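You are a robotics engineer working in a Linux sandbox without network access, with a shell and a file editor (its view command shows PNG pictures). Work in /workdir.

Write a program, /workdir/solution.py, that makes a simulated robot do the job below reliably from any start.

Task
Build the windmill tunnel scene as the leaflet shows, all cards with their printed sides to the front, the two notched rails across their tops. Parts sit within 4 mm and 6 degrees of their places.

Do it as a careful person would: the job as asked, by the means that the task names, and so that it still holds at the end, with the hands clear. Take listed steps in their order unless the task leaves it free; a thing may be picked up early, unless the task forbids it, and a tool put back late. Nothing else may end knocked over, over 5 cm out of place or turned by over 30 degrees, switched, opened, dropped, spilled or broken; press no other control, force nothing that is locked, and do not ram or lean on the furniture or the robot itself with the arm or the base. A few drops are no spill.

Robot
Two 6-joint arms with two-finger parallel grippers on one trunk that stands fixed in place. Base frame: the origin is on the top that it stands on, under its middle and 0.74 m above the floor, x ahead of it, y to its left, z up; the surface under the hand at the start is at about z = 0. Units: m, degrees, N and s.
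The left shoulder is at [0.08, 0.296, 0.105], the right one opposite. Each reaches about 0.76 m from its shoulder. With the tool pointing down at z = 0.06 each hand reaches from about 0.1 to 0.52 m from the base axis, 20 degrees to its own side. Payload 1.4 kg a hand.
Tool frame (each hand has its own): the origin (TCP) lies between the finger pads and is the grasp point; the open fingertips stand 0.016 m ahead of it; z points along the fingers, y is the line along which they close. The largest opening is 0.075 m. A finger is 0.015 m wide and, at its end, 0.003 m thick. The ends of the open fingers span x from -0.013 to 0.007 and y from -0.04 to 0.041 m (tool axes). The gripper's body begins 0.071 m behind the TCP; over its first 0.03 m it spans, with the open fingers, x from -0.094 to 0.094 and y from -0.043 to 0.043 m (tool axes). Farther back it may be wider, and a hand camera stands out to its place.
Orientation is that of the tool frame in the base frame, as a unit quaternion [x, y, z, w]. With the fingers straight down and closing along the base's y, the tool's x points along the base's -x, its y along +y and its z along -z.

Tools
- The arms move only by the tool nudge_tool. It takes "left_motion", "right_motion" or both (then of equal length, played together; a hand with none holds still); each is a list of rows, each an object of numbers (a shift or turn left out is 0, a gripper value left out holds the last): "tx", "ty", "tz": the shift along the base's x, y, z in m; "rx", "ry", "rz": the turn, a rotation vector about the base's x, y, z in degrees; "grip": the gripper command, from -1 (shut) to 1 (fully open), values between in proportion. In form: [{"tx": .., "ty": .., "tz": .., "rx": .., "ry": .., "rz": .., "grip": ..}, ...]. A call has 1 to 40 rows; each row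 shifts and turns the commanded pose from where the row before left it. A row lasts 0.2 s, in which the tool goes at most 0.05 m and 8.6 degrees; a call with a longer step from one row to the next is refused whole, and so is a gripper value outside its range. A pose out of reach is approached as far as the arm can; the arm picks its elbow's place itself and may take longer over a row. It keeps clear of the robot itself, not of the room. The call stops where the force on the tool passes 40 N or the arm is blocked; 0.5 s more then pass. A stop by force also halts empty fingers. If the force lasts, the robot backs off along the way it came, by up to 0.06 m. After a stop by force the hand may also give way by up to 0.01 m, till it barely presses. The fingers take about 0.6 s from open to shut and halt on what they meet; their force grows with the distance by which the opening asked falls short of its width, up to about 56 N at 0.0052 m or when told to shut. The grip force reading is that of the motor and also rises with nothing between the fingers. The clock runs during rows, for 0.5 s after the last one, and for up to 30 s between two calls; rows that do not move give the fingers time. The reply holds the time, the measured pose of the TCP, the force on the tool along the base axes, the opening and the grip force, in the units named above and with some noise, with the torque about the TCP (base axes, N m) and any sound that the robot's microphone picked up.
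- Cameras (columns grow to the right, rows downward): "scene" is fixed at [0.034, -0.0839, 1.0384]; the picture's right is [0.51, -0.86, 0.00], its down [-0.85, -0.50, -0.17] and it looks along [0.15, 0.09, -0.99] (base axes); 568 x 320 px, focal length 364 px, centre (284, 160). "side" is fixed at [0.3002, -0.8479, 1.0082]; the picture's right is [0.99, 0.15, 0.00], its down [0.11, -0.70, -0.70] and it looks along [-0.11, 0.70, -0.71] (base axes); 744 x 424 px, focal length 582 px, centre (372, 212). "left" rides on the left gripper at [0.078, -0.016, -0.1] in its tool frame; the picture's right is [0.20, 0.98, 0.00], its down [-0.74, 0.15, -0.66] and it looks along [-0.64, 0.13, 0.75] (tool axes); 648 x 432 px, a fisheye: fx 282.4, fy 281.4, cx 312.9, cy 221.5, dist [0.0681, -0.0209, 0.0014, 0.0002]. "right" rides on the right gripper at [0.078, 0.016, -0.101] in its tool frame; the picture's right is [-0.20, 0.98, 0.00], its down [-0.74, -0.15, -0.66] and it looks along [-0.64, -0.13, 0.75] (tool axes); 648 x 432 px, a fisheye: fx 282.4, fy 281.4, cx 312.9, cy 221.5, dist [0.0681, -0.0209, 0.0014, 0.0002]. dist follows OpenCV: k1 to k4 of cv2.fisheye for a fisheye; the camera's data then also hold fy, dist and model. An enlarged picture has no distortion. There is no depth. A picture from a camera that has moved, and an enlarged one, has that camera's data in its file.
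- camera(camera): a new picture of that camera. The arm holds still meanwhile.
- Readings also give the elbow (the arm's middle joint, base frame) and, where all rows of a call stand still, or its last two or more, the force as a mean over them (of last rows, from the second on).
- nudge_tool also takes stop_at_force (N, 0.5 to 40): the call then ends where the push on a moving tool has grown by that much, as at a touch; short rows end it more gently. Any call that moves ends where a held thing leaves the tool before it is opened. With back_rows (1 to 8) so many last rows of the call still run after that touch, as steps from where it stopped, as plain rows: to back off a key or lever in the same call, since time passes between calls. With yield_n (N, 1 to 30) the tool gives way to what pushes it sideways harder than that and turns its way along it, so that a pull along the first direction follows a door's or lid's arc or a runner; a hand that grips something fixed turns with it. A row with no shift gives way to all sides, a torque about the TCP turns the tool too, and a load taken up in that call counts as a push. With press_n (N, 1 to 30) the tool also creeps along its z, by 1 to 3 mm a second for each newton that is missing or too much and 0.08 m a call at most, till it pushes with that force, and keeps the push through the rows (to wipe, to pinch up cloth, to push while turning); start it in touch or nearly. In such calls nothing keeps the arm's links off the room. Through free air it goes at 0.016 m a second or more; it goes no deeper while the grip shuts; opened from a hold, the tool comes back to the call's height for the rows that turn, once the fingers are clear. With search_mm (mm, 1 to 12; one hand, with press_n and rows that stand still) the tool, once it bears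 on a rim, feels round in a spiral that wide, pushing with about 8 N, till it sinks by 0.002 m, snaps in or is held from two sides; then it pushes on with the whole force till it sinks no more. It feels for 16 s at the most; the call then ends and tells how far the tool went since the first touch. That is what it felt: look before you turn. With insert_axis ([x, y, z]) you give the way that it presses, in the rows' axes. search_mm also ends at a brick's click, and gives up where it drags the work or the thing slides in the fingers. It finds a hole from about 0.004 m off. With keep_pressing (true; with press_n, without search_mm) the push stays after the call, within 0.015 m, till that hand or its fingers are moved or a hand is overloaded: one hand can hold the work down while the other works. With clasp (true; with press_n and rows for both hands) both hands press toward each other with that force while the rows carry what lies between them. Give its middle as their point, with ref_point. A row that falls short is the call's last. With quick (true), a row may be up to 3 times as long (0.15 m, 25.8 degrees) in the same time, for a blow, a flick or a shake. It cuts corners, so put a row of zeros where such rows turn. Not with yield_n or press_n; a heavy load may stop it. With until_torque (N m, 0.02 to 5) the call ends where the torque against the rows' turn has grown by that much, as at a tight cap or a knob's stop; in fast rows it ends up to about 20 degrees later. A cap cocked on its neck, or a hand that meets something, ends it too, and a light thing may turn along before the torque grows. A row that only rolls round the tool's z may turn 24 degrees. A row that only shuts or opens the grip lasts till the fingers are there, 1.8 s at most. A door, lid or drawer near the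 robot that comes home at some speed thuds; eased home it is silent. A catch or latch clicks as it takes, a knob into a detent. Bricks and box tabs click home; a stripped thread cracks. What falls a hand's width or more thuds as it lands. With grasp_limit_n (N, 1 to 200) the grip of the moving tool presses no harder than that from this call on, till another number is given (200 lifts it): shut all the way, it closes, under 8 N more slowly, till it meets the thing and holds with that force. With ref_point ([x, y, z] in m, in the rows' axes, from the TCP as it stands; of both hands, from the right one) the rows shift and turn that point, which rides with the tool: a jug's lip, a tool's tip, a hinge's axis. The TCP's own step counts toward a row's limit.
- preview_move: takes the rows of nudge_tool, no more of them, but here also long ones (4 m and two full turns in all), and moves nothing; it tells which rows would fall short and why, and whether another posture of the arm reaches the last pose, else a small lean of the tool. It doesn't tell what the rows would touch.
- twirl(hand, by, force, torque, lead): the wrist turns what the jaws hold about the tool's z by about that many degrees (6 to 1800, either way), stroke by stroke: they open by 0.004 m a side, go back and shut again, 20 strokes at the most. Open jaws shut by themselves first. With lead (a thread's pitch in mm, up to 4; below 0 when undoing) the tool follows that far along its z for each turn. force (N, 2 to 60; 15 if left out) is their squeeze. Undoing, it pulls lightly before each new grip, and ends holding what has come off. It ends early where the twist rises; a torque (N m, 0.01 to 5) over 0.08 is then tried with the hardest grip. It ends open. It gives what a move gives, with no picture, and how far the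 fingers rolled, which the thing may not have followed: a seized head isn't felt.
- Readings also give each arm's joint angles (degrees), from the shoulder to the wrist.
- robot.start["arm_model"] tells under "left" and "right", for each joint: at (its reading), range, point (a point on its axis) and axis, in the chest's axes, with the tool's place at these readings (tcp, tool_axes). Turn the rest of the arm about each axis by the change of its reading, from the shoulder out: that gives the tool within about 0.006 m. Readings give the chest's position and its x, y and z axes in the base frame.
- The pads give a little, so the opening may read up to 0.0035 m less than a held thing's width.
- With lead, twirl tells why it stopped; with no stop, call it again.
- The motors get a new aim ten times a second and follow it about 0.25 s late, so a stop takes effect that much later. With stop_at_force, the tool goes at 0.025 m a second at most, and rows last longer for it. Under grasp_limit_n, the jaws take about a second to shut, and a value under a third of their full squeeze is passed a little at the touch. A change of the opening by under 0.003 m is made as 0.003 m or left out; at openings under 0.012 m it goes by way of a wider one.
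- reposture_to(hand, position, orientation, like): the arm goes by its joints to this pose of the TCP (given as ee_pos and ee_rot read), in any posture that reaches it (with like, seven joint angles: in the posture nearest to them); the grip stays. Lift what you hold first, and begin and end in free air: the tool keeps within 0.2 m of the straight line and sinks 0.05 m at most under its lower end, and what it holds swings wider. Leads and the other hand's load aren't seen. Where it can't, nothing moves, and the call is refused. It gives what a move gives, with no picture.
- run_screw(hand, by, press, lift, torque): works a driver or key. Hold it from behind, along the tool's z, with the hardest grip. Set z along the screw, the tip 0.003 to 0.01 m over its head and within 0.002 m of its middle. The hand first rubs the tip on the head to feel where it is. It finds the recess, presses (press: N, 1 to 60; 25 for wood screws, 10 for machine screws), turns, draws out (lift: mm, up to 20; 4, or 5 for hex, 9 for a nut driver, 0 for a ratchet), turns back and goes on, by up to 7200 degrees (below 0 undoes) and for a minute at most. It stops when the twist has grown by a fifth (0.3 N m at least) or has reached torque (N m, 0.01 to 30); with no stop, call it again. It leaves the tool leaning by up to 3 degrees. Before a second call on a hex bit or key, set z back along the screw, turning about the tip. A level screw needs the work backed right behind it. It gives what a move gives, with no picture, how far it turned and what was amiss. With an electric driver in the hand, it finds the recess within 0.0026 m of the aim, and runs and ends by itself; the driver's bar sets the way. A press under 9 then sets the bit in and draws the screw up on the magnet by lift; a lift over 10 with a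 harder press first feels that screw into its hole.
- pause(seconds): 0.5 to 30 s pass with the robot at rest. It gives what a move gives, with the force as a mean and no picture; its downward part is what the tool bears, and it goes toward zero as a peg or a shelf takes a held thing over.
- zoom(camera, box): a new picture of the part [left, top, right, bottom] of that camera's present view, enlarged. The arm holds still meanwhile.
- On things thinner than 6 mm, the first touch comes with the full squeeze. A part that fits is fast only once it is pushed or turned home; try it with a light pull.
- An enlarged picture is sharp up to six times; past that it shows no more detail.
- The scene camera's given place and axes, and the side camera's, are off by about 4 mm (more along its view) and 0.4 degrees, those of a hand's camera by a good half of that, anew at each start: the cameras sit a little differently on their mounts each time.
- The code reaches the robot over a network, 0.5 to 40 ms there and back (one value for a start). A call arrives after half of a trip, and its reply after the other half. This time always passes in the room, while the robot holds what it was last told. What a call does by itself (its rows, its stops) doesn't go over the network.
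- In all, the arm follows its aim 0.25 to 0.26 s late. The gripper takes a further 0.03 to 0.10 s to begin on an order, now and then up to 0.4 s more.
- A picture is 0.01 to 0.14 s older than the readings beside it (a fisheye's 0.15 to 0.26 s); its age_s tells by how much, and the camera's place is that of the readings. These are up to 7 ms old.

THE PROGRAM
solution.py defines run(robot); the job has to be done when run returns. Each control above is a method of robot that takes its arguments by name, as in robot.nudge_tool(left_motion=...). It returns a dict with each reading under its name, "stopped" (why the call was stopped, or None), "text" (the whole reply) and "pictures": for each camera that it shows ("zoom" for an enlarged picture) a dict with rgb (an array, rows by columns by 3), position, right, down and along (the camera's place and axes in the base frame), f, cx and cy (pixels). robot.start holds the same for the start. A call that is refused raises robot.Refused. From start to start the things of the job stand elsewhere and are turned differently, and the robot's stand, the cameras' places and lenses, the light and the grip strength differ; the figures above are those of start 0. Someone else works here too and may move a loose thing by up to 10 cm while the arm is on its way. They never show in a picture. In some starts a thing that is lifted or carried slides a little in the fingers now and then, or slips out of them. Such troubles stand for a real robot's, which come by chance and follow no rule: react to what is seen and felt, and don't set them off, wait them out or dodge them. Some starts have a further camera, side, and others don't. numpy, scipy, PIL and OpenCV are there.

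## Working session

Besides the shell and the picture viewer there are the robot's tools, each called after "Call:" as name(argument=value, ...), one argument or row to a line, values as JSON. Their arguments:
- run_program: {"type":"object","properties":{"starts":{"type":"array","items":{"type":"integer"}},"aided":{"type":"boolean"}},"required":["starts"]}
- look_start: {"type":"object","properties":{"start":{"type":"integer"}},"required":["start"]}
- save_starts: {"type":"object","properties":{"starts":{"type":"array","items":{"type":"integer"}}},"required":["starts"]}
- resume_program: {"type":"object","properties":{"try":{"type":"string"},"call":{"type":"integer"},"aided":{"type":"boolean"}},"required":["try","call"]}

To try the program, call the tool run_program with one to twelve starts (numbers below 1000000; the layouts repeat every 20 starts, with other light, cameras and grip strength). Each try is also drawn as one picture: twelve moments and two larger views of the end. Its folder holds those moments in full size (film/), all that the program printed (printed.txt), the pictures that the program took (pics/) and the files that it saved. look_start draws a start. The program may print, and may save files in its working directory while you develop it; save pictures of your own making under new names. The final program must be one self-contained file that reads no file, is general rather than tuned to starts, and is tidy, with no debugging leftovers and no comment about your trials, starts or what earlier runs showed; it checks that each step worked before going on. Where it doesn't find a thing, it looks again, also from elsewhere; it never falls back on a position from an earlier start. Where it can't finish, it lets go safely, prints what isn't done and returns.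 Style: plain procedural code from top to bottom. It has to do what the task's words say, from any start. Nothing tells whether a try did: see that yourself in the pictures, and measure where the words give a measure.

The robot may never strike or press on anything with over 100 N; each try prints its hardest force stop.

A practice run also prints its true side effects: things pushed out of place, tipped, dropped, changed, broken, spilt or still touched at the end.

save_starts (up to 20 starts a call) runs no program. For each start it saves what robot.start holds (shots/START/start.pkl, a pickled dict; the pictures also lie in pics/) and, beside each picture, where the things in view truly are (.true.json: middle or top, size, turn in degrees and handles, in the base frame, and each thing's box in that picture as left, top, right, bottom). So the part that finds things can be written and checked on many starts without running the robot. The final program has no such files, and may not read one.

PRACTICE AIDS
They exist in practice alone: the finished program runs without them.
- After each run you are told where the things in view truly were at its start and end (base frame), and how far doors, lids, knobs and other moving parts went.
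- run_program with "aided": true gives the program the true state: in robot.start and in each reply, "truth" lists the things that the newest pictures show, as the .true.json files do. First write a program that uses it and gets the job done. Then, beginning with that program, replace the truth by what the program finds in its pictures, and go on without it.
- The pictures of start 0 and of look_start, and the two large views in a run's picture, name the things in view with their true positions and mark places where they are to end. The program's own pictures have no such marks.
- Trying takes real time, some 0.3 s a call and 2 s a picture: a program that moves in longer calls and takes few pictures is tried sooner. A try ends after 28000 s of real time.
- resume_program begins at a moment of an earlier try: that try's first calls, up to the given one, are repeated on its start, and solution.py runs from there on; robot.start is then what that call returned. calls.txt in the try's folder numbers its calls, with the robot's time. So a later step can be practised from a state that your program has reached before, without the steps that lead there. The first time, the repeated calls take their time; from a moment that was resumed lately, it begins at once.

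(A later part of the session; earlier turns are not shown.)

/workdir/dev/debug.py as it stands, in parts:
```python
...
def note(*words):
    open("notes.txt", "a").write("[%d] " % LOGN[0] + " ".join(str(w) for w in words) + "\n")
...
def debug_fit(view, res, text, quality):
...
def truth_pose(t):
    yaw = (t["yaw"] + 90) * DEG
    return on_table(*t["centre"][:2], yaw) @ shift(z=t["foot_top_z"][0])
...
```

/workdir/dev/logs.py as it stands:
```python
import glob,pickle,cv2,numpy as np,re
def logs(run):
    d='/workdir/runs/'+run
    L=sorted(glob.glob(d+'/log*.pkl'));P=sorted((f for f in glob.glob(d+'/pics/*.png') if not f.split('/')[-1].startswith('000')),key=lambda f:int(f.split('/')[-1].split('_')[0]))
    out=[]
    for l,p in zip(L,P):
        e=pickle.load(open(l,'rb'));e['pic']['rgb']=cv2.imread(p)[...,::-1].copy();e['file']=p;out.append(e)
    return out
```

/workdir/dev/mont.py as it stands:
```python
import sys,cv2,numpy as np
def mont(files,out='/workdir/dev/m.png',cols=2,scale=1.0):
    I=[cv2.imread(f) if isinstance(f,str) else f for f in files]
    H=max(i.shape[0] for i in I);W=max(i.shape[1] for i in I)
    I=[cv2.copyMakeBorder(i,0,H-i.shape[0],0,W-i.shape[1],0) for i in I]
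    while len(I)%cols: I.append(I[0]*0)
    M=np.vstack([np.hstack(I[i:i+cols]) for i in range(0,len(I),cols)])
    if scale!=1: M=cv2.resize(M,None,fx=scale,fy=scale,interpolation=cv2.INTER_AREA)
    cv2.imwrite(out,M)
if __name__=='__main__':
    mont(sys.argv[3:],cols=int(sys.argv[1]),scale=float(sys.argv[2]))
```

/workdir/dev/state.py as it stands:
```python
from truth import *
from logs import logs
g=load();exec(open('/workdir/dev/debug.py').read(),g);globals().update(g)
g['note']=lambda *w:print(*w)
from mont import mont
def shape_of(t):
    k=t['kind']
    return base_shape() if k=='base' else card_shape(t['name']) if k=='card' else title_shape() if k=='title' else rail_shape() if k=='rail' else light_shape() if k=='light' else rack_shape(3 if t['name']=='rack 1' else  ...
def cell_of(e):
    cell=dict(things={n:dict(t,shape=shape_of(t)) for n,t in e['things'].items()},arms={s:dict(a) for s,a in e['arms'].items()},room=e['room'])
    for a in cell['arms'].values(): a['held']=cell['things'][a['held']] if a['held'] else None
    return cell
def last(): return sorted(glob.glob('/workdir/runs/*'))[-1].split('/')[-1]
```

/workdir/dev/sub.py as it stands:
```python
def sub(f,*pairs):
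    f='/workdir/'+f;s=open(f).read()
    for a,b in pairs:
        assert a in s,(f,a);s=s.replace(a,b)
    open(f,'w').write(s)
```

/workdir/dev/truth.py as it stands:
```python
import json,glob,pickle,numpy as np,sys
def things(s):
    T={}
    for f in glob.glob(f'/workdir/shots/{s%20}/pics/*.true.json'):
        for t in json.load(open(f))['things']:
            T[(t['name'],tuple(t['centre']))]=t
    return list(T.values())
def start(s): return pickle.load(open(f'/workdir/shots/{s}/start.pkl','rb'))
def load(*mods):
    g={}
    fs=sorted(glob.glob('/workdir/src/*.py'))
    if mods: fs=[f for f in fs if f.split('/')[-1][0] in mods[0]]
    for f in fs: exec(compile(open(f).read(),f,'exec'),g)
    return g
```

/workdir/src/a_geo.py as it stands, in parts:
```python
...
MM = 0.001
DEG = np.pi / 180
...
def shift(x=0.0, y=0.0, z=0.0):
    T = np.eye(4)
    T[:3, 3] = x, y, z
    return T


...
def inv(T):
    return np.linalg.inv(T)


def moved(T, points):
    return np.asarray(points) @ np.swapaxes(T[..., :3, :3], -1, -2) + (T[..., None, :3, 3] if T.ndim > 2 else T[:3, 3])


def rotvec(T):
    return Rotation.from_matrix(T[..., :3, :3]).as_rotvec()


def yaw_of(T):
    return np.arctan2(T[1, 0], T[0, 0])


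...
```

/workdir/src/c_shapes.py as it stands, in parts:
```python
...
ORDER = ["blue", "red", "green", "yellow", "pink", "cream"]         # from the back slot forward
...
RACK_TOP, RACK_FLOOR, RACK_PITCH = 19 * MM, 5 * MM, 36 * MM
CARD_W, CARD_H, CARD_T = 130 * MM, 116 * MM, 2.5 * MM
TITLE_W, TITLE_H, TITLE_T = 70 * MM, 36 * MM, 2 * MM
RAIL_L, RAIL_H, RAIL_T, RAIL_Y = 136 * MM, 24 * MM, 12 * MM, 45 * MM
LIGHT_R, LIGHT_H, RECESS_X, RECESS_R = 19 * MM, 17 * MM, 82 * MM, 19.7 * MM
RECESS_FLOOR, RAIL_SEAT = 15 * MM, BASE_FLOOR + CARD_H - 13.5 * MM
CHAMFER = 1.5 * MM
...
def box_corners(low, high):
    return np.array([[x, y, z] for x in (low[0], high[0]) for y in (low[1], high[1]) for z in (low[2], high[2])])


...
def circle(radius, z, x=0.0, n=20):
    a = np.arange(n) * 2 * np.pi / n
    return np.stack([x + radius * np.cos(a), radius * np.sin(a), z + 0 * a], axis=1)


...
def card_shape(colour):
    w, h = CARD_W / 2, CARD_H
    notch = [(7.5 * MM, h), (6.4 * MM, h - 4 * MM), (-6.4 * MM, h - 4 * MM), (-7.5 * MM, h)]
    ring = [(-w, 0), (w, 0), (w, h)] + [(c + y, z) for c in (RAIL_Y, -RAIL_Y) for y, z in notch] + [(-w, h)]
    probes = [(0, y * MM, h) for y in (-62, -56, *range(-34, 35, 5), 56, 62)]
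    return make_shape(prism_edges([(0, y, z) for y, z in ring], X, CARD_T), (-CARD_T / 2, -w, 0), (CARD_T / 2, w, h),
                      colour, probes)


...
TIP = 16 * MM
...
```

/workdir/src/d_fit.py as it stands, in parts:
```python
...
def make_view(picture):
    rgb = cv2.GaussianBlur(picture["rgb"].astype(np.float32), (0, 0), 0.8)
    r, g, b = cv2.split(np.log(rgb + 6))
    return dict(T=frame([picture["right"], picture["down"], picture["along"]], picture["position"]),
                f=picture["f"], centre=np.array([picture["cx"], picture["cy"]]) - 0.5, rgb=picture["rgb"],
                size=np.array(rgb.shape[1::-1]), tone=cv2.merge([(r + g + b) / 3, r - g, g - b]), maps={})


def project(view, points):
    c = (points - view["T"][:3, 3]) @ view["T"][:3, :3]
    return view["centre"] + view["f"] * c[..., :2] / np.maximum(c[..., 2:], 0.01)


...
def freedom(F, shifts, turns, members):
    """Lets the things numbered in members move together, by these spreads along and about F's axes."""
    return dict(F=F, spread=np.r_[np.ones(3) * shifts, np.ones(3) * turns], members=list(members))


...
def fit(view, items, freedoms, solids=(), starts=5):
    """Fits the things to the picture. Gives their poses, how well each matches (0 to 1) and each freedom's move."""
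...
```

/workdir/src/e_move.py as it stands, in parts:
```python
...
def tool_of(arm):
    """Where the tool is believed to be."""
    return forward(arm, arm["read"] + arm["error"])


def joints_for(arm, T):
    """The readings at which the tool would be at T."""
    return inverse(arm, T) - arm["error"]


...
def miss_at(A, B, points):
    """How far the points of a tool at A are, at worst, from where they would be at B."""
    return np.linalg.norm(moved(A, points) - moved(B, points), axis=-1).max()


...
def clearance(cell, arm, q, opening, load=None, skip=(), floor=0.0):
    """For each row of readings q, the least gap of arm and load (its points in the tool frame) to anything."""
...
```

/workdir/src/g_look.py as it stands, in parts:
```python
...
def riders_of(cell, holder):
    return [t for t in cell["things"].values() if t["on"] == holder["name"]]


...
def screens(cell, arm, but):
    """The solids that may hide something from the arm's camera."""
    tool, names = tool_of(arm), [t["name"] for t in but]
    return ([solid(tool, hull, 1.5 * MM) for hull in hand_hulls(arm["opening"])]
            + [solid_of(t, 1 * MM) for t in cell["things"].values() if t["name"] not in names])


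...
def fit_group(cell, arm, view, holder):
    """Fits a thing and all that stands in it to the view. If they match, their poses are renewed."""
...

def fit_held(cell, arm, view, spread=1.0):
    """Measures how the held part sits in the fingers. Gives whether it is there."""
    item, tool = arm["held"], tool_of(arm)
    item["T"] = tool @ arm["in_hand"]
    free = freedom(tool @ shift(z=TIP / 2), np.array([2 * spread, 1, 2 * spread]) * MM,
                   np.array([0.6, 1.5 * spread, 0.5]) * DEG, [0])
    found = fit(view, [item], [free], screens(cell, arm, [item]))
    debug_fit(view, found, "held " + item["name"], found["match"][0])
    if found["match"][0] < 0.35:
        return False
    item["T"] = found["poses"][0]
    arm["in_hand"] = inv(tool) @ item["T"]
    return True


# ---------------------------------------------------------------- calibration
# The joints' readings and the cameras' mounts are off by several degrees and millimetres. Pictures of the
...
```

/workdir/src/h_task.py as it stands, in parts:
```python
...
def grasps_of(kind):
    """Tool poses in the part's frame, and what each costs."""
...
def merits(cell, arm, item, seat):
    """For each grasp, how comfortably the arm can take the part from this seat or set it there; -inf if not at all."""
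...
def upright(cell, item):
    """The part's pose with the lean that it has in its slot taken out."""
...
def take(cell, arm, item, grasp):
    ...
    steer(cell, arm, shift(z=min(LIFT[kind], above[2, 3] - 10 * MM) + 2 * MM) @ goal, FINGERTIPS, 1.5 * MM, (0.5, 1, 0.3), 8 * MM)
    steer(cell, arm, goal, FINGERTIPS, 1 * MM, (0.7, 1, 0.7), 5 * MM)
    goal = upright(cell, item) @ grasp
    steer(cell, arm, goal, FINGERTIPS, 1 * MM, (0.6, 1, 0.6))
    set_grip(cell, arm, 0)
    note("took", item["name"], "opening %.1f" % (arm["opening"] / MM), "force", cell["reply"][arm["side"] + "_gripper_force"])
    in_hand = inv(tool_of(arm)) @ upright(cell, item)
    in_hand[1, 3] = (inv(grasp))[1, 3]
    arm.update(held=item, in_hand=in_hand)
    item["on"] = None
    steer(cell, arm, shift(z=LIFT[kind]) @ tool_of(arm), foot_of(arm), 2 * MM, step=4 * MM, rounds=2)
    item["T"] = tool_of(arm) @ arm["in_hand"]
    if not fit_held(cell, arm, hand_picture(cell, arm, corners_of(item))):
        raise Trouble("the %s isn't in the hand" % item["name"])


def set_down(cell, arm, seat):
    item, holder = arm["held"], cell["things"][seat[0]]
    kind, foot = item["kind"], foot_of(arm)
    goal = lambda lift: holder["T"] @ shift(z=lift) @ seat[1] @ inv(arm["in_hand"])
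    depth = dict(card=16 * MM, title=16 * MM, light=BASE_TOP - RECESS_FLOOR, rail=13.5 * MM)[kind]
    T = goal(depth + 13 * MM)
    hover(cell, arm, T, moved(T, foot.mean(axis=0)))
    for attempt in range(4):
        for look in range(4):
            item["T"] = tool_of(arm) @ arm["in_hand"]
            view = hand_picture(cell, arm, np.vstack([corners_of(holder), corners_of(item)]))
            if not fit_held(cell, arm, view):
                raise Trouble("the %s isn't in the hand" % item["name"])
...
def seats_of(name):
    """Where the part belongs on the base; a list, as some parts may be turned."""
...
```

View /workdir/dev/m.png

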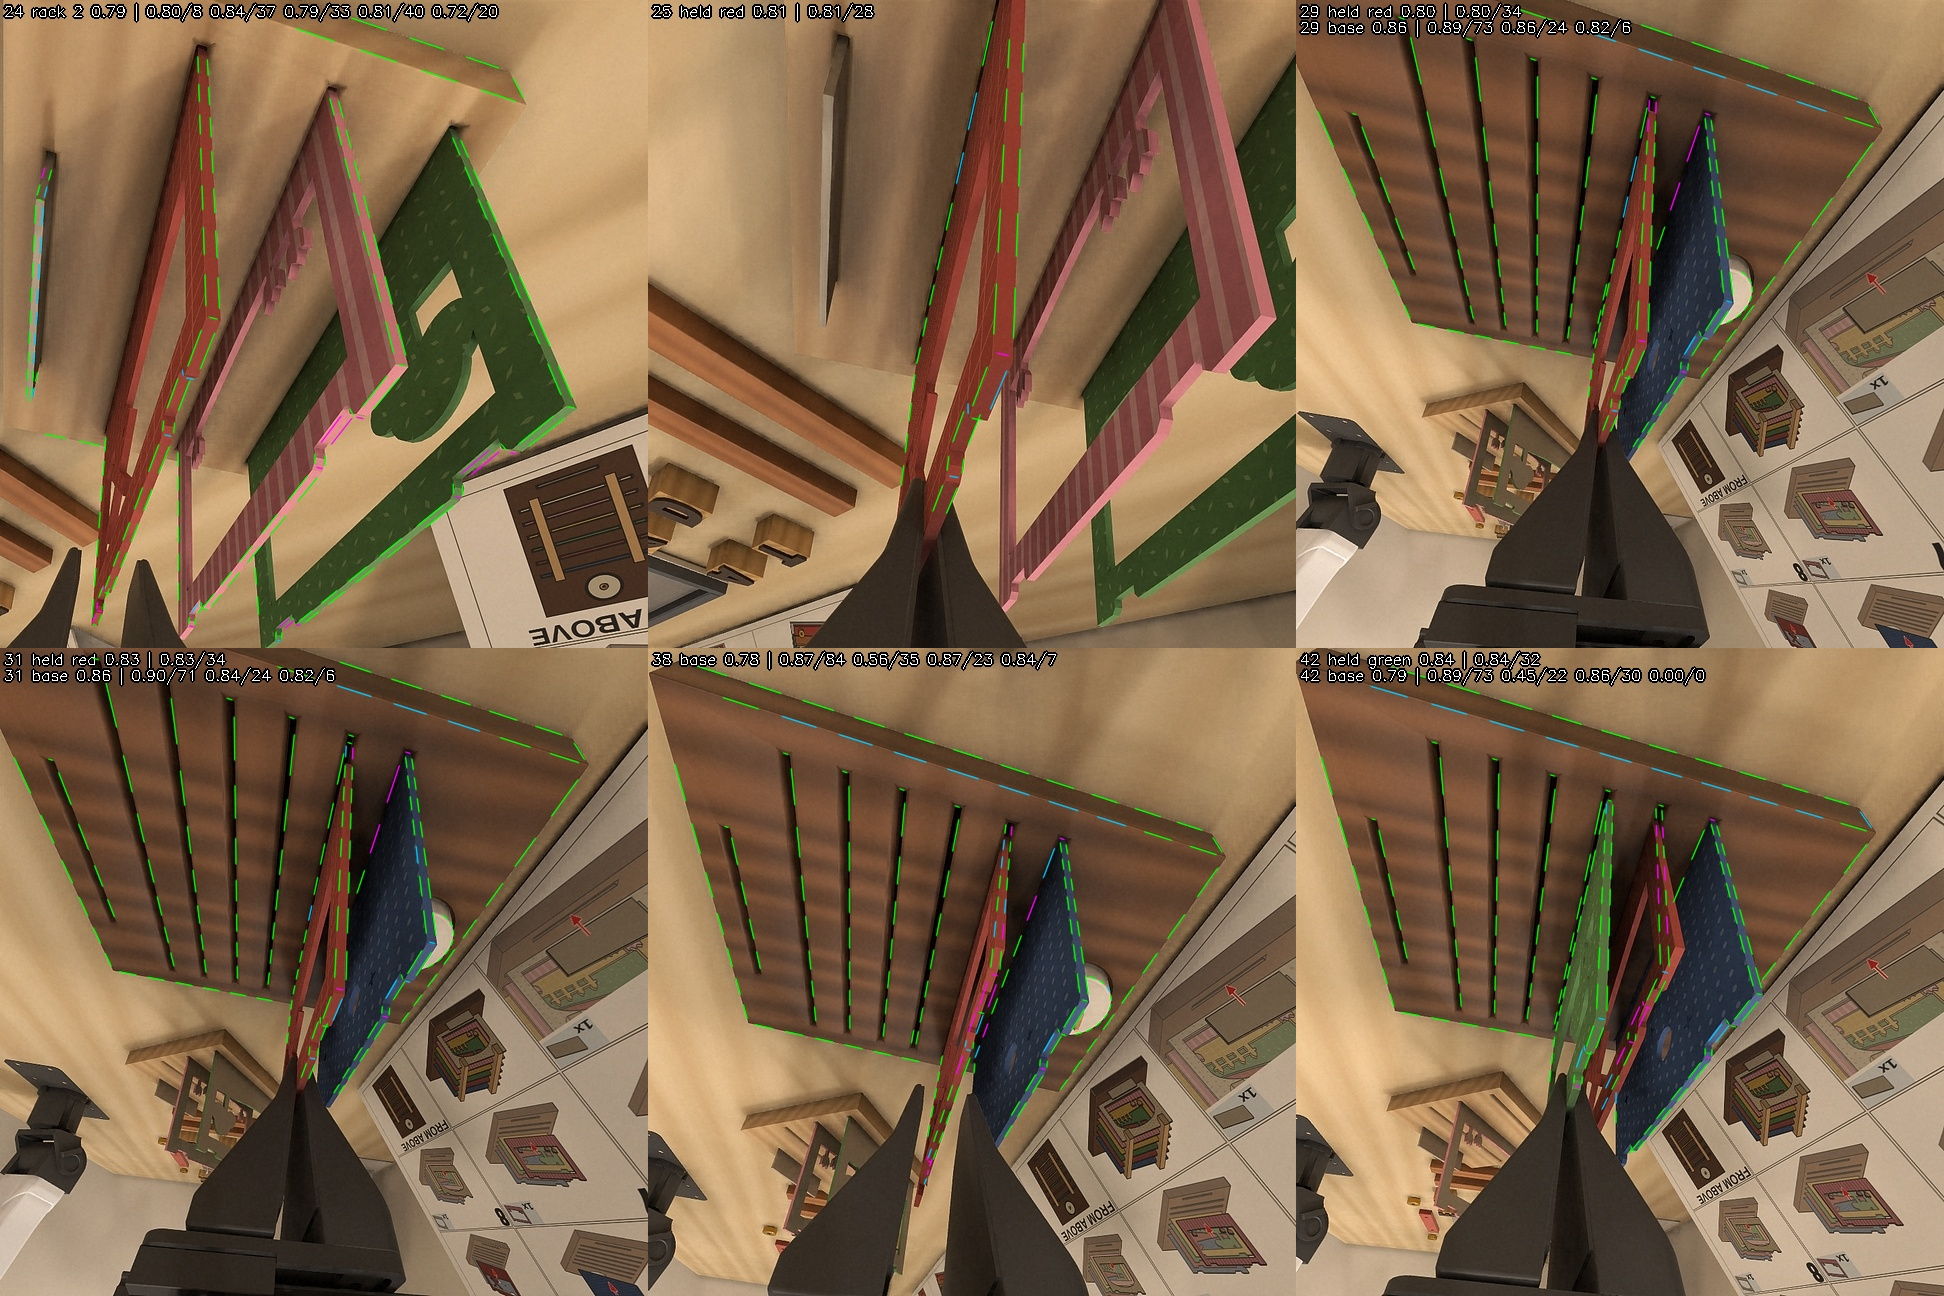

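```bash
cd /workdir/dev; cat > t9.py <<'E'
from state import *
import sys
L=logs(sys.argv[1] if len(sys.argv)>1 else last())
for i,e in enumerate(L[:-1]):
    if e['tag']!='hand' or not e['truth']: continue
    arm=e['arms'][e['side']];h=arm['held']
    if h not in ORDER: continue
    cell=cell_of(e);arm=cell['arms'][e['side']];v=make_view(e['pic']);v['T']=tool_of(arm)@arm['eye']
    g['debug_fit']=lambda *a:None
    B=cell['things']['base']
    if np.linalg.norm((tool_of(arm)[:3,3]-B['T'][:3,3])[:2])>0.1:continue
    fit_held(cell,arm,v);fit_group(cell,arm,v,B)
    D=inv(B['T'])@cell['things'][h]['T'];c=moved(D,Z*CARD_H/2)
    tb=[t for t in e['truth'] if t['name']=='slotted base'];tc=[t for t in e['truth'] if t['name'].startswith(h) and 'card' in t['name']]
    if not tb or not tc: continue
    ct=moved(inv(truth_pose(tb[0])),np.array(tc[0]['centre']))
    print(i+1,h,'est',c/MM,'est-true',(c-ct)/MM,'rot',rotvec(D)/DEG,'true tilt',tc[0]['tilt'],tc[0]['foot_top_z'],'inhand',moved(arm['in_hand'],Z*CARD_H)/MM)
E
python3 t9.py
```

```text
21 blue est [ 46.5   4.4 104.1] est-true [0.4 0.2 1.1] rot [-0.9  0.2  0.3] true tilt 1 [0.044, 0.162] inhand [ 4.1  0.  -3.1]
22 blue est [43.8  0.7 85.7] est-true [0.8 0.5 1.7] rot [ 0.3  0.1 -0. ] true tilt 0 [0.026, 0.142] inhand [ 4.2  0.1 -3.7]
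26 red est [ 19.    0.9 100.8] est-true [0.  3.2 1.8] rot [ 0.7 -0.5 -0.1] true tilt 1 [0.041, 0.157] inhand [-6.2 -0.1 -0.8]
27 red est [21.9 -1.9 87.9] est-true [-0.   1.5  2.9] rot [-1.2 -0.1 -0.2] true tilt 1 [0.027, 0.144] inhand [-6.9 -0.2 -1.5]
28 red est [22.8  2.5 86.5] est-true [-0.2  3.9  2.5] rot [ 0.1 -0.2  0. ] true tilt 0 [0.026, 0.142] inhand [-5.9 -0.3 -2.1]
29 red est [22.6  2.4 86.7] est-true [-0.3  4.8  3.7] rot [0.2 0.2 0.5] true tilt 0 [0.025, 0.141] inhand [-5.4 -0.3 -3.2]
30 red est [22.2 -0.9 85.8] est-true [0.3 5.4 4.8] rot [-0.3  0.3 -0.2] true tilt 0 [0.023, 0.14] inhand [-5.1 -0.4 -4.1]
31 red est [22.   0.2 85.8] est-true [0.1 6.6 4.8] rot [ 0.3  0.4 -0. ] true tilt 0 [0.023, 0.14] inhand [-4.6 -0.4 -4.3]
32 red est [22.1  0.  85.8] est-true [0.2 6.4 4.8] rot [-0.2  0.4  0.1] true tilt 0 [0.023, 0.14] inhand [-4.5 -0.4 -4.8]
33 red est [22.2 -1.3 85.8] est-true [0.3 5.  4.8] rot [-0.9  0.3 -0. ] true tilt 0 [0.023, 0.14] inhand [-5.1 -0.4 -4.6]
34 red est [22.  -2.  86.3] est-true [0.1 5.3 4.3] rot [-0.1 -0.5 -0.4] true tilt 1 [0.023, 0.14] inhand [-5.2 -0.5 -4.3]
35 red est [22.5 -2.5 86.2] est-true [-0.4  3.9  4.2] rot [-0.5 -0.1 -0.3] true tilt 0 [0.023, 0.14] inhand [-5.6 -0.5 -4. ]
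36 red est [22.5 -0.8 85.9] est-true [-0.4  4.6  3.9] rot [-0.2 -0.1 -0.1] true tilt 0 [0.023, 0.14] inhand [-5.6 -0.5 -3.7]
37 red est [22.7 -0.9 85.9] est-true [-0.2  4.5  3.9] rot [-0.1  0.1 -0.1] true tilt 0 [0.023, 0.14] inhand [-5.6 -0.4 -3.5]
41 green est [-1.3 -0.4 95.5] est-true [ 0.7 -0.5  0.5] rot [ 0.3  0.4 -0. ] true tilt 0 [0.037, 0.154] inhand [-19.2   0.4   7.3]
42 green est [ 0.8  0.  86.6] est-true [0.8 0.  0.6] rot [ 0.1 -0.2  0. ] true tilt 0 [0.028, 0.144] inhand [-19.3   0.4   7.4]
46 yellow est [-25.3   1.9  96.8] est-true [0.7 0.4 2.8] rot [-0.5  0.3 -0.1] true tilt 0 [0.035, 0.152] inhand [-1.8 -0.2 -5.3]
47 yellow est [-22.    0.2  85.7] est-true [0.  0.8 4.7] rot [-0.1 -0.1  0.2] true tilt 0 [0.023, 0.14] inhand [-1.7 -0.2 -5.7]
48 yellow est [-22.1  -0.5  84.9] est-true [-0.1  1.2  3.9] rot [-0.1 -0.  -0.3] true tilt 0 [0.023, 0.139] inhand [-1.7 -0.2 -5.7]
49 yellow est [-22.1  -0.4  85.2] est-true [-0.1  1.2  4.2] rot [-0.1 -0.  -0.3] true tilt 0 [0.023, 0.139] inhand [-1.6 -0.3 -5.9]
53 pink est [-46.4   0.5  94.1] est-true [0.6 0.6 1.1] rot [ 0.4  0.4 -0.2] true tilt 1 [0.034, 0.152] inhand [-21.1   0.2   2.7]
54 pink est [-43.4  -0.4  86.3] est-true [0.6 0.8 1.3] rot [-0.2 -0.1  0. ] true tilt 1 [0.027, 0.143] inhand [-21.1   0.2   2.6]
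58 cream est [-69.    2.9  94.2] est-true [-0.   0.7  3.2] rot [-0.2 -0.1 -0. ] true tilt 0 [0.032, 0.149] inhand [-1.  -0.4 -7.4]
59 cream est [-66.1  -0.3  86.5] est-true [-0.1  0.5  3.5] rot [-0.  -0.4  0.1] true tilt 0 [0.025, 0.141] inhand [-0.9 -0.3 -7.4]
```

```bash
cd /workdir/dev; cat > t10.py <<'E'
from state import *
g['debug_fit']=lambda *a:None
L=logs(last())
def rect(v,T,face,yr,zr,s=12):
    y,z=np.meshgrid(np.arange(yr[0],yr[1],1/s),np.arange(zr[1],zr[0],-1/s))
    uv=project(v,moved(T,np.stack([0*y+face,y,z],-1).reshape(-1,3)*MM)).reshape(y.shape+(2,)).astype(np.float32)
    im=cv2.remap(np.ascontiguousarray(v['rgb'][...,::-1]),uv,None,cv2.INTER_CUBIC)
    for a in range(-70,71,5):
        for b in range(0,130,2):
            cv2.circle(im,(int((a-yr[0])*s),int((zr[1]-b)*s)),2 if b==116 else 1,(255,255,255) if a%45 else (255,0,0),-1)
    return im
out=[]
for n,hold,names in((24,'rack 2',['pink','green']),(39,'rack 2',['pink']),(27,'base',['blue']),(60,'base',['pink'])):
    e=L[n-1];cell=cell_of(e);arm=cell['arms'][e['side']];v=make_view(e['pic']);v['T']=tool_of(arm)@arm['eye']
    fit_group(cell,arm,v,cell['things'][hold])
    for c in names:
        T=cell['things'][c]['T'];f=np.sign(moved(inv(T),v['T'][:3,3])[0])*1.25
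        out.append(rect(v,T,f,(-72,72),(100,122)))
mont(out,cols=1)
E
python3 t10.py
```

```text
(no output)
```

View /workdir/dev/m.png

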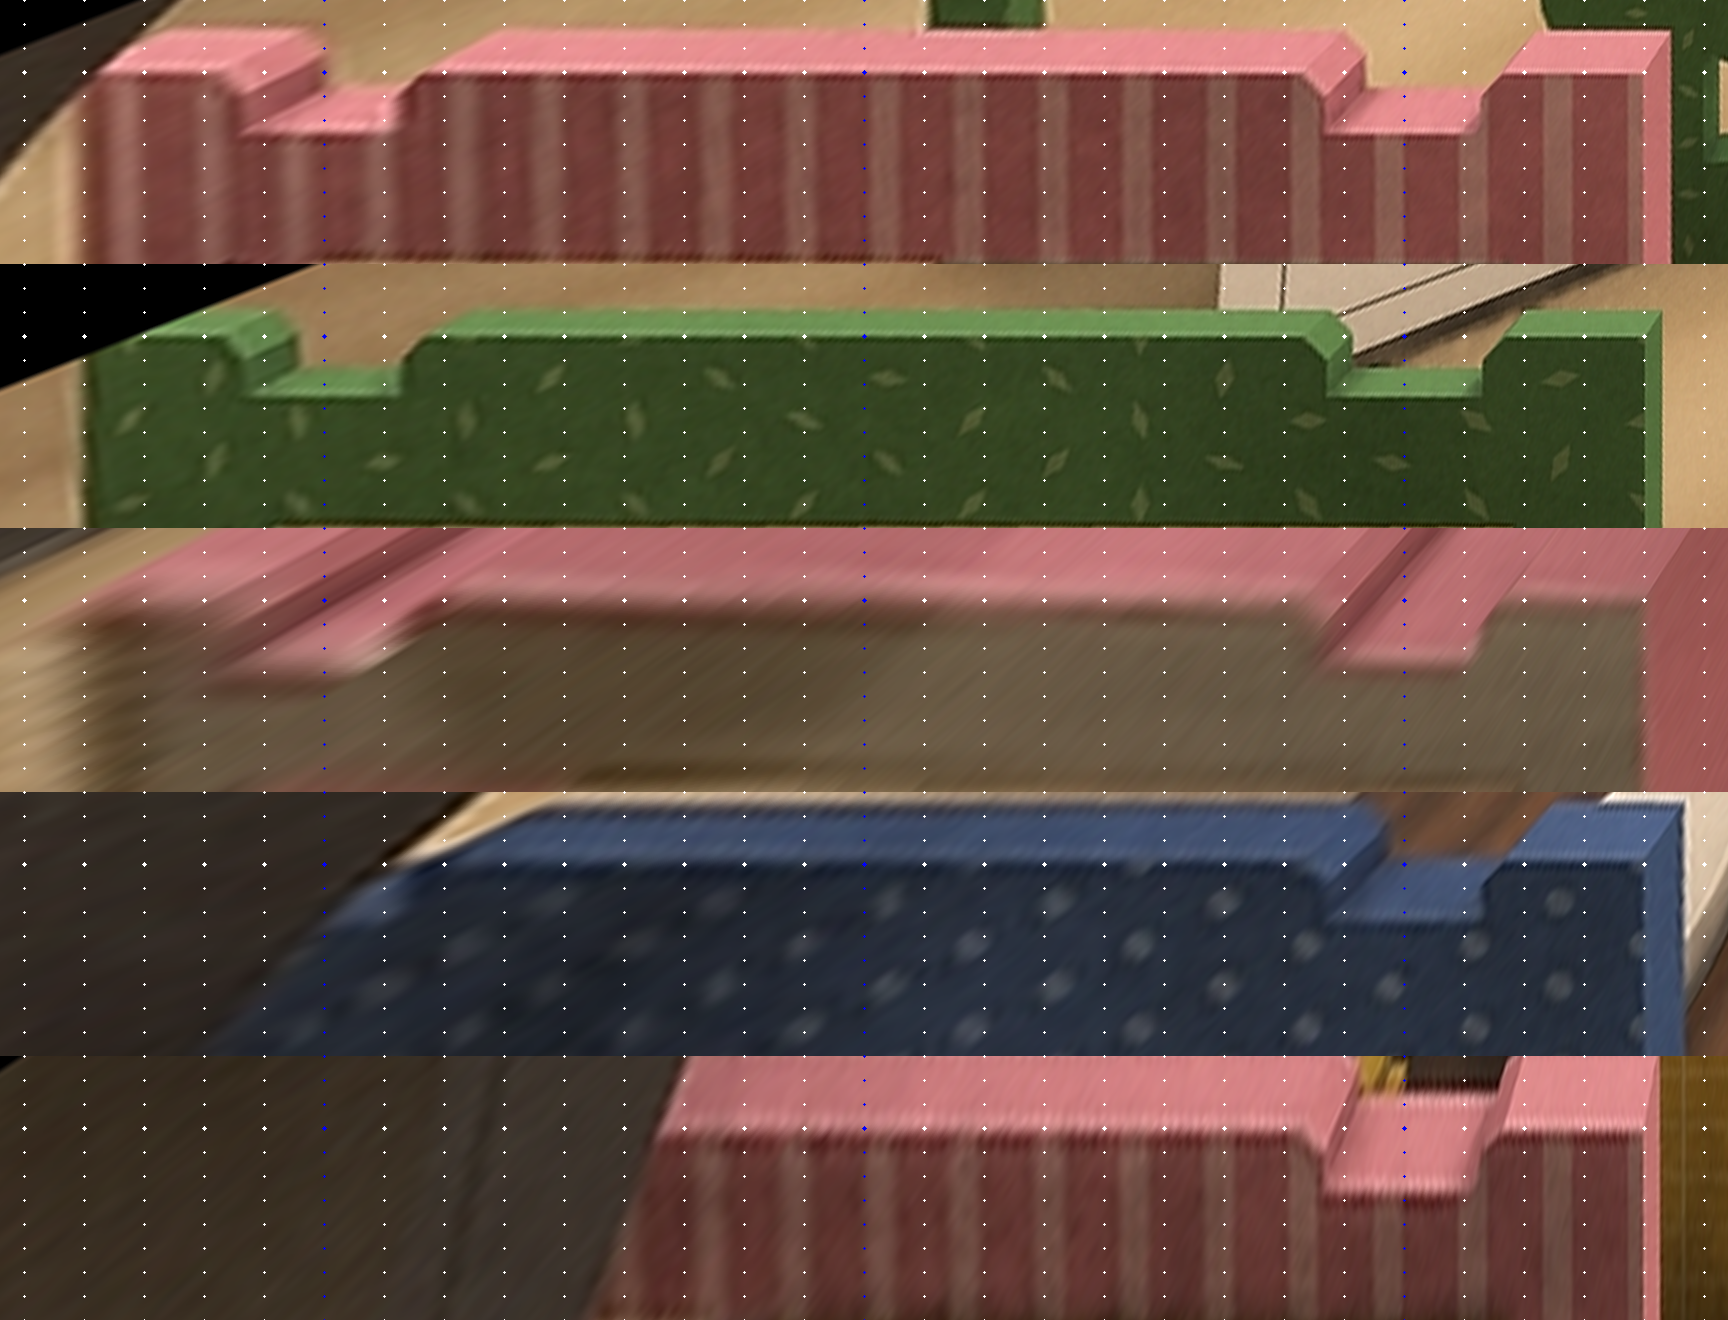

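```bash
cd /workdir/dev; python3 - <<'E'
from sub import sub
sub('src/c_shapes.py',('''    notch = [(7.5 * MM, h), (6.4 * MM, h - 4 * MM), (-6.4 * MM, h - 4 * MM), (-7.5 * MM, h)]
    ring = [(-w, 0), (w, 0), (w, h)] + [(c + y, z) for c in (RAIL_Y, -RAIL_Y) for y, z in notch] + [(-w, h)]''',
'''    notch = np.array([(8.5, 0), (6.5, 2), (6.5, 5), (-6.5, 5), (-6.5, 2), (-8.5, 0)]) * MM
    ring = [(-w, 0), (w, 0), (w, h)] + [(c + y, h - d) for c in (RAIL_Y, -RAIL_Y) for y, d in notch] + [(-w, h)]'''))
E
cat > t11.py <<'E'
from state import *
g['debug_fit']=lambda *a:None
L=logs('011_start0')
def rect(v,T,face,yr,zr,s=6):
    y,z=np.meshgrid(np.arange(yr[0],yr[1],1/s),np.arange(zr[1],zr[0],-1/s))
    uv=project(v,moved(T,np.stack([0*y+face,y,z],-1).reshape(-1,3)*MM)).reshape(y.shape+(2,)).astype(np.float32)
    im=cv2.remap(np.ascontiguousarray(v['rgb'][...,::-1]),uv,None,cv2.INTER_CUBIC)
    for a in range(-70,71,5):
        for b in list(range(0,116,5))+[116]:
            cv2.circle(im,(int((a-yr[0])*s),int((zr[1]-b)*s)),1,(255,255,255),-1)
    return im
out=[]
for n in (21,26,41,46,53,58):
    e=L[n-1];cell=cell_of(e);arm=cell['arms'][e['side']];v=make_view(e['pic']);v['T']=tool_of(arm)@arm['eye']
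    fit_held(cell,arm,v)
    T=arm['held']['T'];f=np.sign(moved(inv(T),v['T'][:3,3])[0])*1.25
    out.append(rect(v,T,f,(-72,72),(-8,122),4.5))
mont(out,cols=3)
for T in (2.2,2.4,2.5,2.6,2.8,3):
    g['CARD_T']=T*MM;tot=[]
    for n in (19,23,24,39,43,44,51,55,56,60):
        e=L[n-1];cell=cell_of(e);arm=cell['arms'][e['side']];v=make_view(e['pic']);v['T']=tool_of(arm)@arm['eye']
        h=min(('base','rack 1','rack 2'),key=lambda h:np.linalg.norm(cell['things'][h]['T'][:2,3]-tool_of(arm)[:2,3]))
        fit_group(cell,arm,v,cell['things'][h]);tot+=[t['match'] for t in riders_of(cell,cell['things'][h]) if t['kind']=='card' and t['seen']>10]
    print(T,np.mean(tot))
E
python3 t11.py
```

```text
2.2 0.7188617407255216
2.4 0.7936183905495504
2.5 0.8235008531992589
2.6 0.8318064302197106
2.8 0.8158009853791443
3 0.7578409918979007
```

View /workdir/dev/m.png

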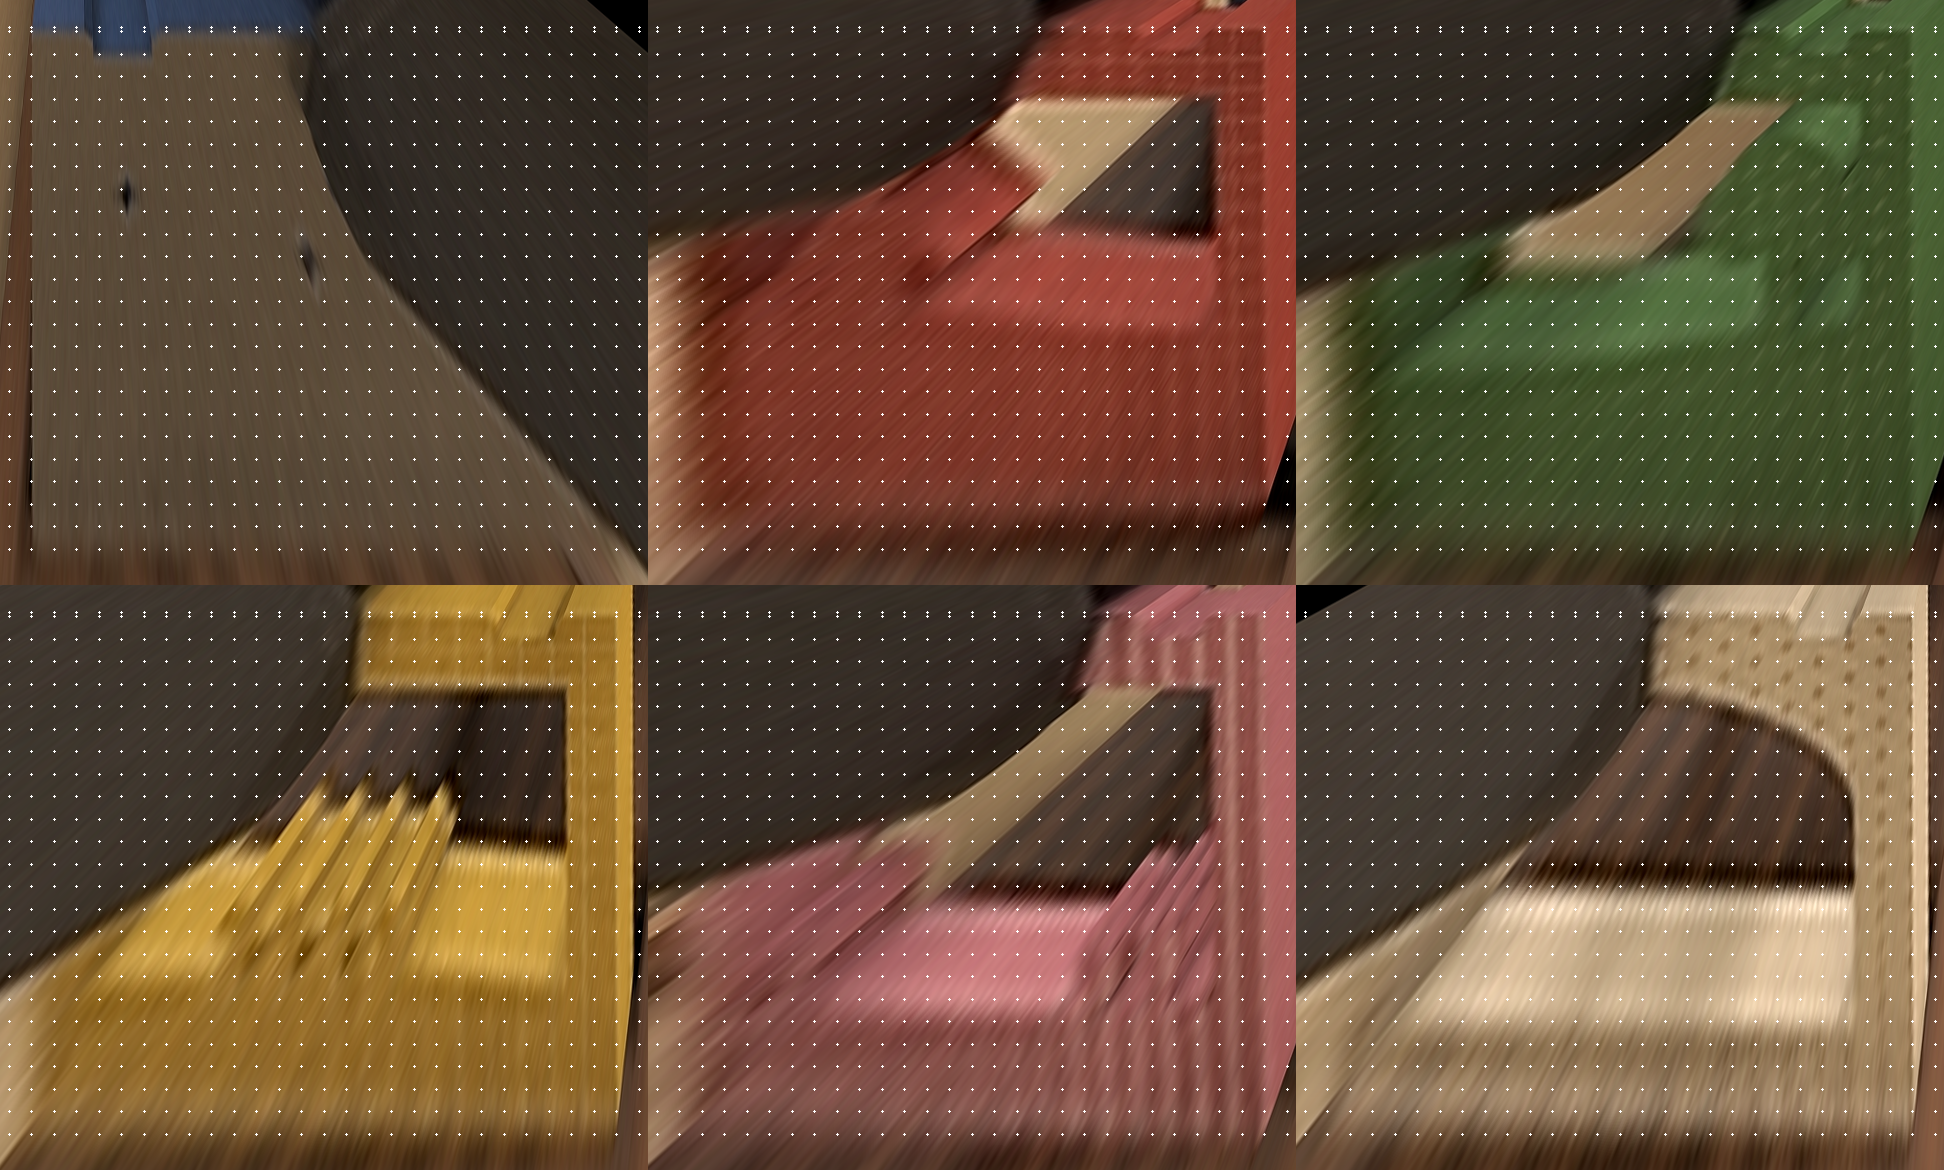

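```bash
cd /workdir/dev; python3 - <<'E'
from sub import sub
sub('src/c_shapes.py',('116 * MM, 2.5 * MM','116 * MM, 2.6 * MM'),('CARD_H - 13.5 * MM','CARD_H - 14.5 * MM'))
s=open('../src/g_look.py').read()
a=s.index('def fit_held(');b=s.index('# ---------------------------------------------------------------- calibration')
s=s[:a]+'''def fit_held(cell, arm, view):
    """Measures how the held part sits in the fingers. Gives whether it is there.

    The camera sees a held card almost edge on, so its place as it was taken counts for much, unless it has slid."""
    item, tool = arm["held"], tool_of(arm)
    solids = screens(cell, arm, [item])

    def fitted(in_hand, slide, starts):
        free = freedom(tool @ shift(z=TIP / 2), (slide, 1.5 * MM, slide), (1 * DEG, slide / 0.13, 1 * DEG), [0])
        found = fit(view, [dict(item, T=tool @ in_hand)], [free], solids, starts)
        return dict(found, in_hand=inv(tool) @ found["poses"][0], score=found["match"][0])

    found, slid = fitted(arm["as_taken"], 1 * MM, 3), fitted(arm["as_taken"], 6 * MM, 8)
    apart = miss_at(found["in_hand"], slid["in_hand"], box_corners(item["shape"]["low"], item["shape"]["high"]))
    note("  held %.2f wide %.2f apart %.1f" % (found["score"], slid["score"], apart / MM))
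    if slid["score"] > found["score"] + 0.06 and apart > 2 * MM:
        found, arm["as_taken"] = slid, slid["in_hand"]
    debug_fit(view, found, "held " + item["name"], found["score"])
    if found["score"] < 0.4:
        return False
    item["T"], arm["in_hand"] = found["poses"][0], found["in_hand"]
    return True


'''+s[b:]
open('../src/g_look.py','w').write(s)
sub('src/h_task.py',('arm.update(held=item, in_hand=in_hand)','arm.update(held=item, in_hand=in_hand, as_taken=in_hand)'),('rail=13.5 * MM','rail=14.5 * MM'))
E
cat > t8.py <<'E'
from state import *
L=logs(last());cell=cell_of(L[-1]);it=cell['things']['rail 1']
G,c=grasps_of('rail');G=G.reshape(3,17,2,4,4)
arm=cell['arms']['left']
for seat in (upright(cell,it),cell['things']['base']['T']@seats_of('rail 1')[0][1]):
    print(seat[:3,3]*1000,yaw_of(seat)/DEG)
    m=merits(cell,arm,it,seat).reshape(3,17,2)
    for k in(0,1):
        print('\n'.join(' '.join('%4.1f'%max(x,-9.9) if np.isfinite(x) else '   .' for x in r) for r in m[:,:,k]))
        for t in range(0,17,4):
            q=joints_for(arm,shift(z=.02)@seat@G[1,t,k]);print(k,t*5-40,q/DEG,clearance(cell,arm,joints_for(arm,seat@G[1,t,k]),.026,skip=['rail 1']+ORDER)*1000)
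E
python3 t8.py
```

```text
[161. 311.   0.] 112.0
   .    .    .    .    .    .    .    .    .    .    .    .    .    .    .    .    .
   .    .    .    .    .    .    .    .    .    .    .    .    .    .    .    .    .
   .    .    .    .    .    .    .    .    .    .    .    .    .    . -1.5 -0.9 -0.7
0 -40 [ 27.  -15.1 139.9  87.6 115.8 146.7] [2.3]
0 -20 [  4.8 -34.7 144.4  79.6 108.5 118.5] [-3.2]
0 0 [-31.1 -41.  147.9  73.2  90.6  81.1] [-9.7]
0 20 [-59.5 -27.5 148.3  71.9  75.   51. ] [-7.6]
0 40 [-73.2  -4.7 146.6  71.5  67.1  31.9] [-0.2]
   . -1.5 -0.9 -0.8 -0.6 -0.6 -0.5 -0.7 -1.0 -3.1    .    .    .    .    .    .    .
   . -1.1 -0.8 -0.6 -0.6 -0.8 -1.3    .    .    .    .    .    .    .    .    .    .
   . -1.5 -0.9 -1.1 -2.6    .    .    .    .    .    .    .    .    .    .    .    .
1 -40 [ 39.6   6.3 136.   74.2 108.6 -22.1] [-0.2]
1 -20 [ 31.7 -15.4 141.4  70.4 102.4 -34.4] [15.2]
1 0 [ 14.6 -34.5 145.6  69.   90.6 -53.2] [-4.4]
1 20 [-17.8 -41.9 146.7  73.9  70.7 -85.3] [-10.4]
1 40 [ -51.4  -28.   146.3   84.5   56.7 -126.1] [-7.1]
[344.8  59.  109.4] 0.6492143330624689
-0.2 -0.3 -0.3 -0.3 -0.4 -0.5 -0.6 -1.3    .    .    .    .    .    .    .    .    .
-0.2 -0.2 -0.3 -0.3 -0.4 -0.5 -0.7    .    .    .    .    .    .    .    .    .    .
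-0.2 -0.2 -0.3 -0.3 -0.4 -0.5 -1.0    .    .    .    .    .    .    .    .    .    .
0 -40 [ 50.3   1.3  99.5  51.  120.   43.9] [60.]
0 -20 [ 42.5  15.   78.6  71.3 103.6  41.8] [60.]
0 0 [36.3 33.4 53.  93.5 90.1 37.2] [60.]
0 20 [31.8 22.3  nan  nan 79.6 31. ] [60.]
0 40 [29.  30.3  nan  nan 71.9 23.5] [60.]
   .    .    .    .    .    .    .    .    .    .    .    .    .    .    .    .    .
   .    .    .    .    .    .    .    .    .    .    .    .    .    .    .    .    .
   .    .    .    .    .    .    .    .    .    .    .    .    .    .    .    .    .
1 -40 [  61.3   -4.7  117.4   45.3  124.7 -124.4] [60.]
1 -20 [  53.3    2.7   99.6   65.3  106.2 -127.4] [60.]
1 0 [  45.1   15.5   78.9   85.4   90.1 -133.9] [60.]
1 20 [  38.3   34.5   50.3  111.    77.8 -142.7] [60.]
1 40 [  33.2   22.2    nan    nan   69.4 -152.8] [60.]
```

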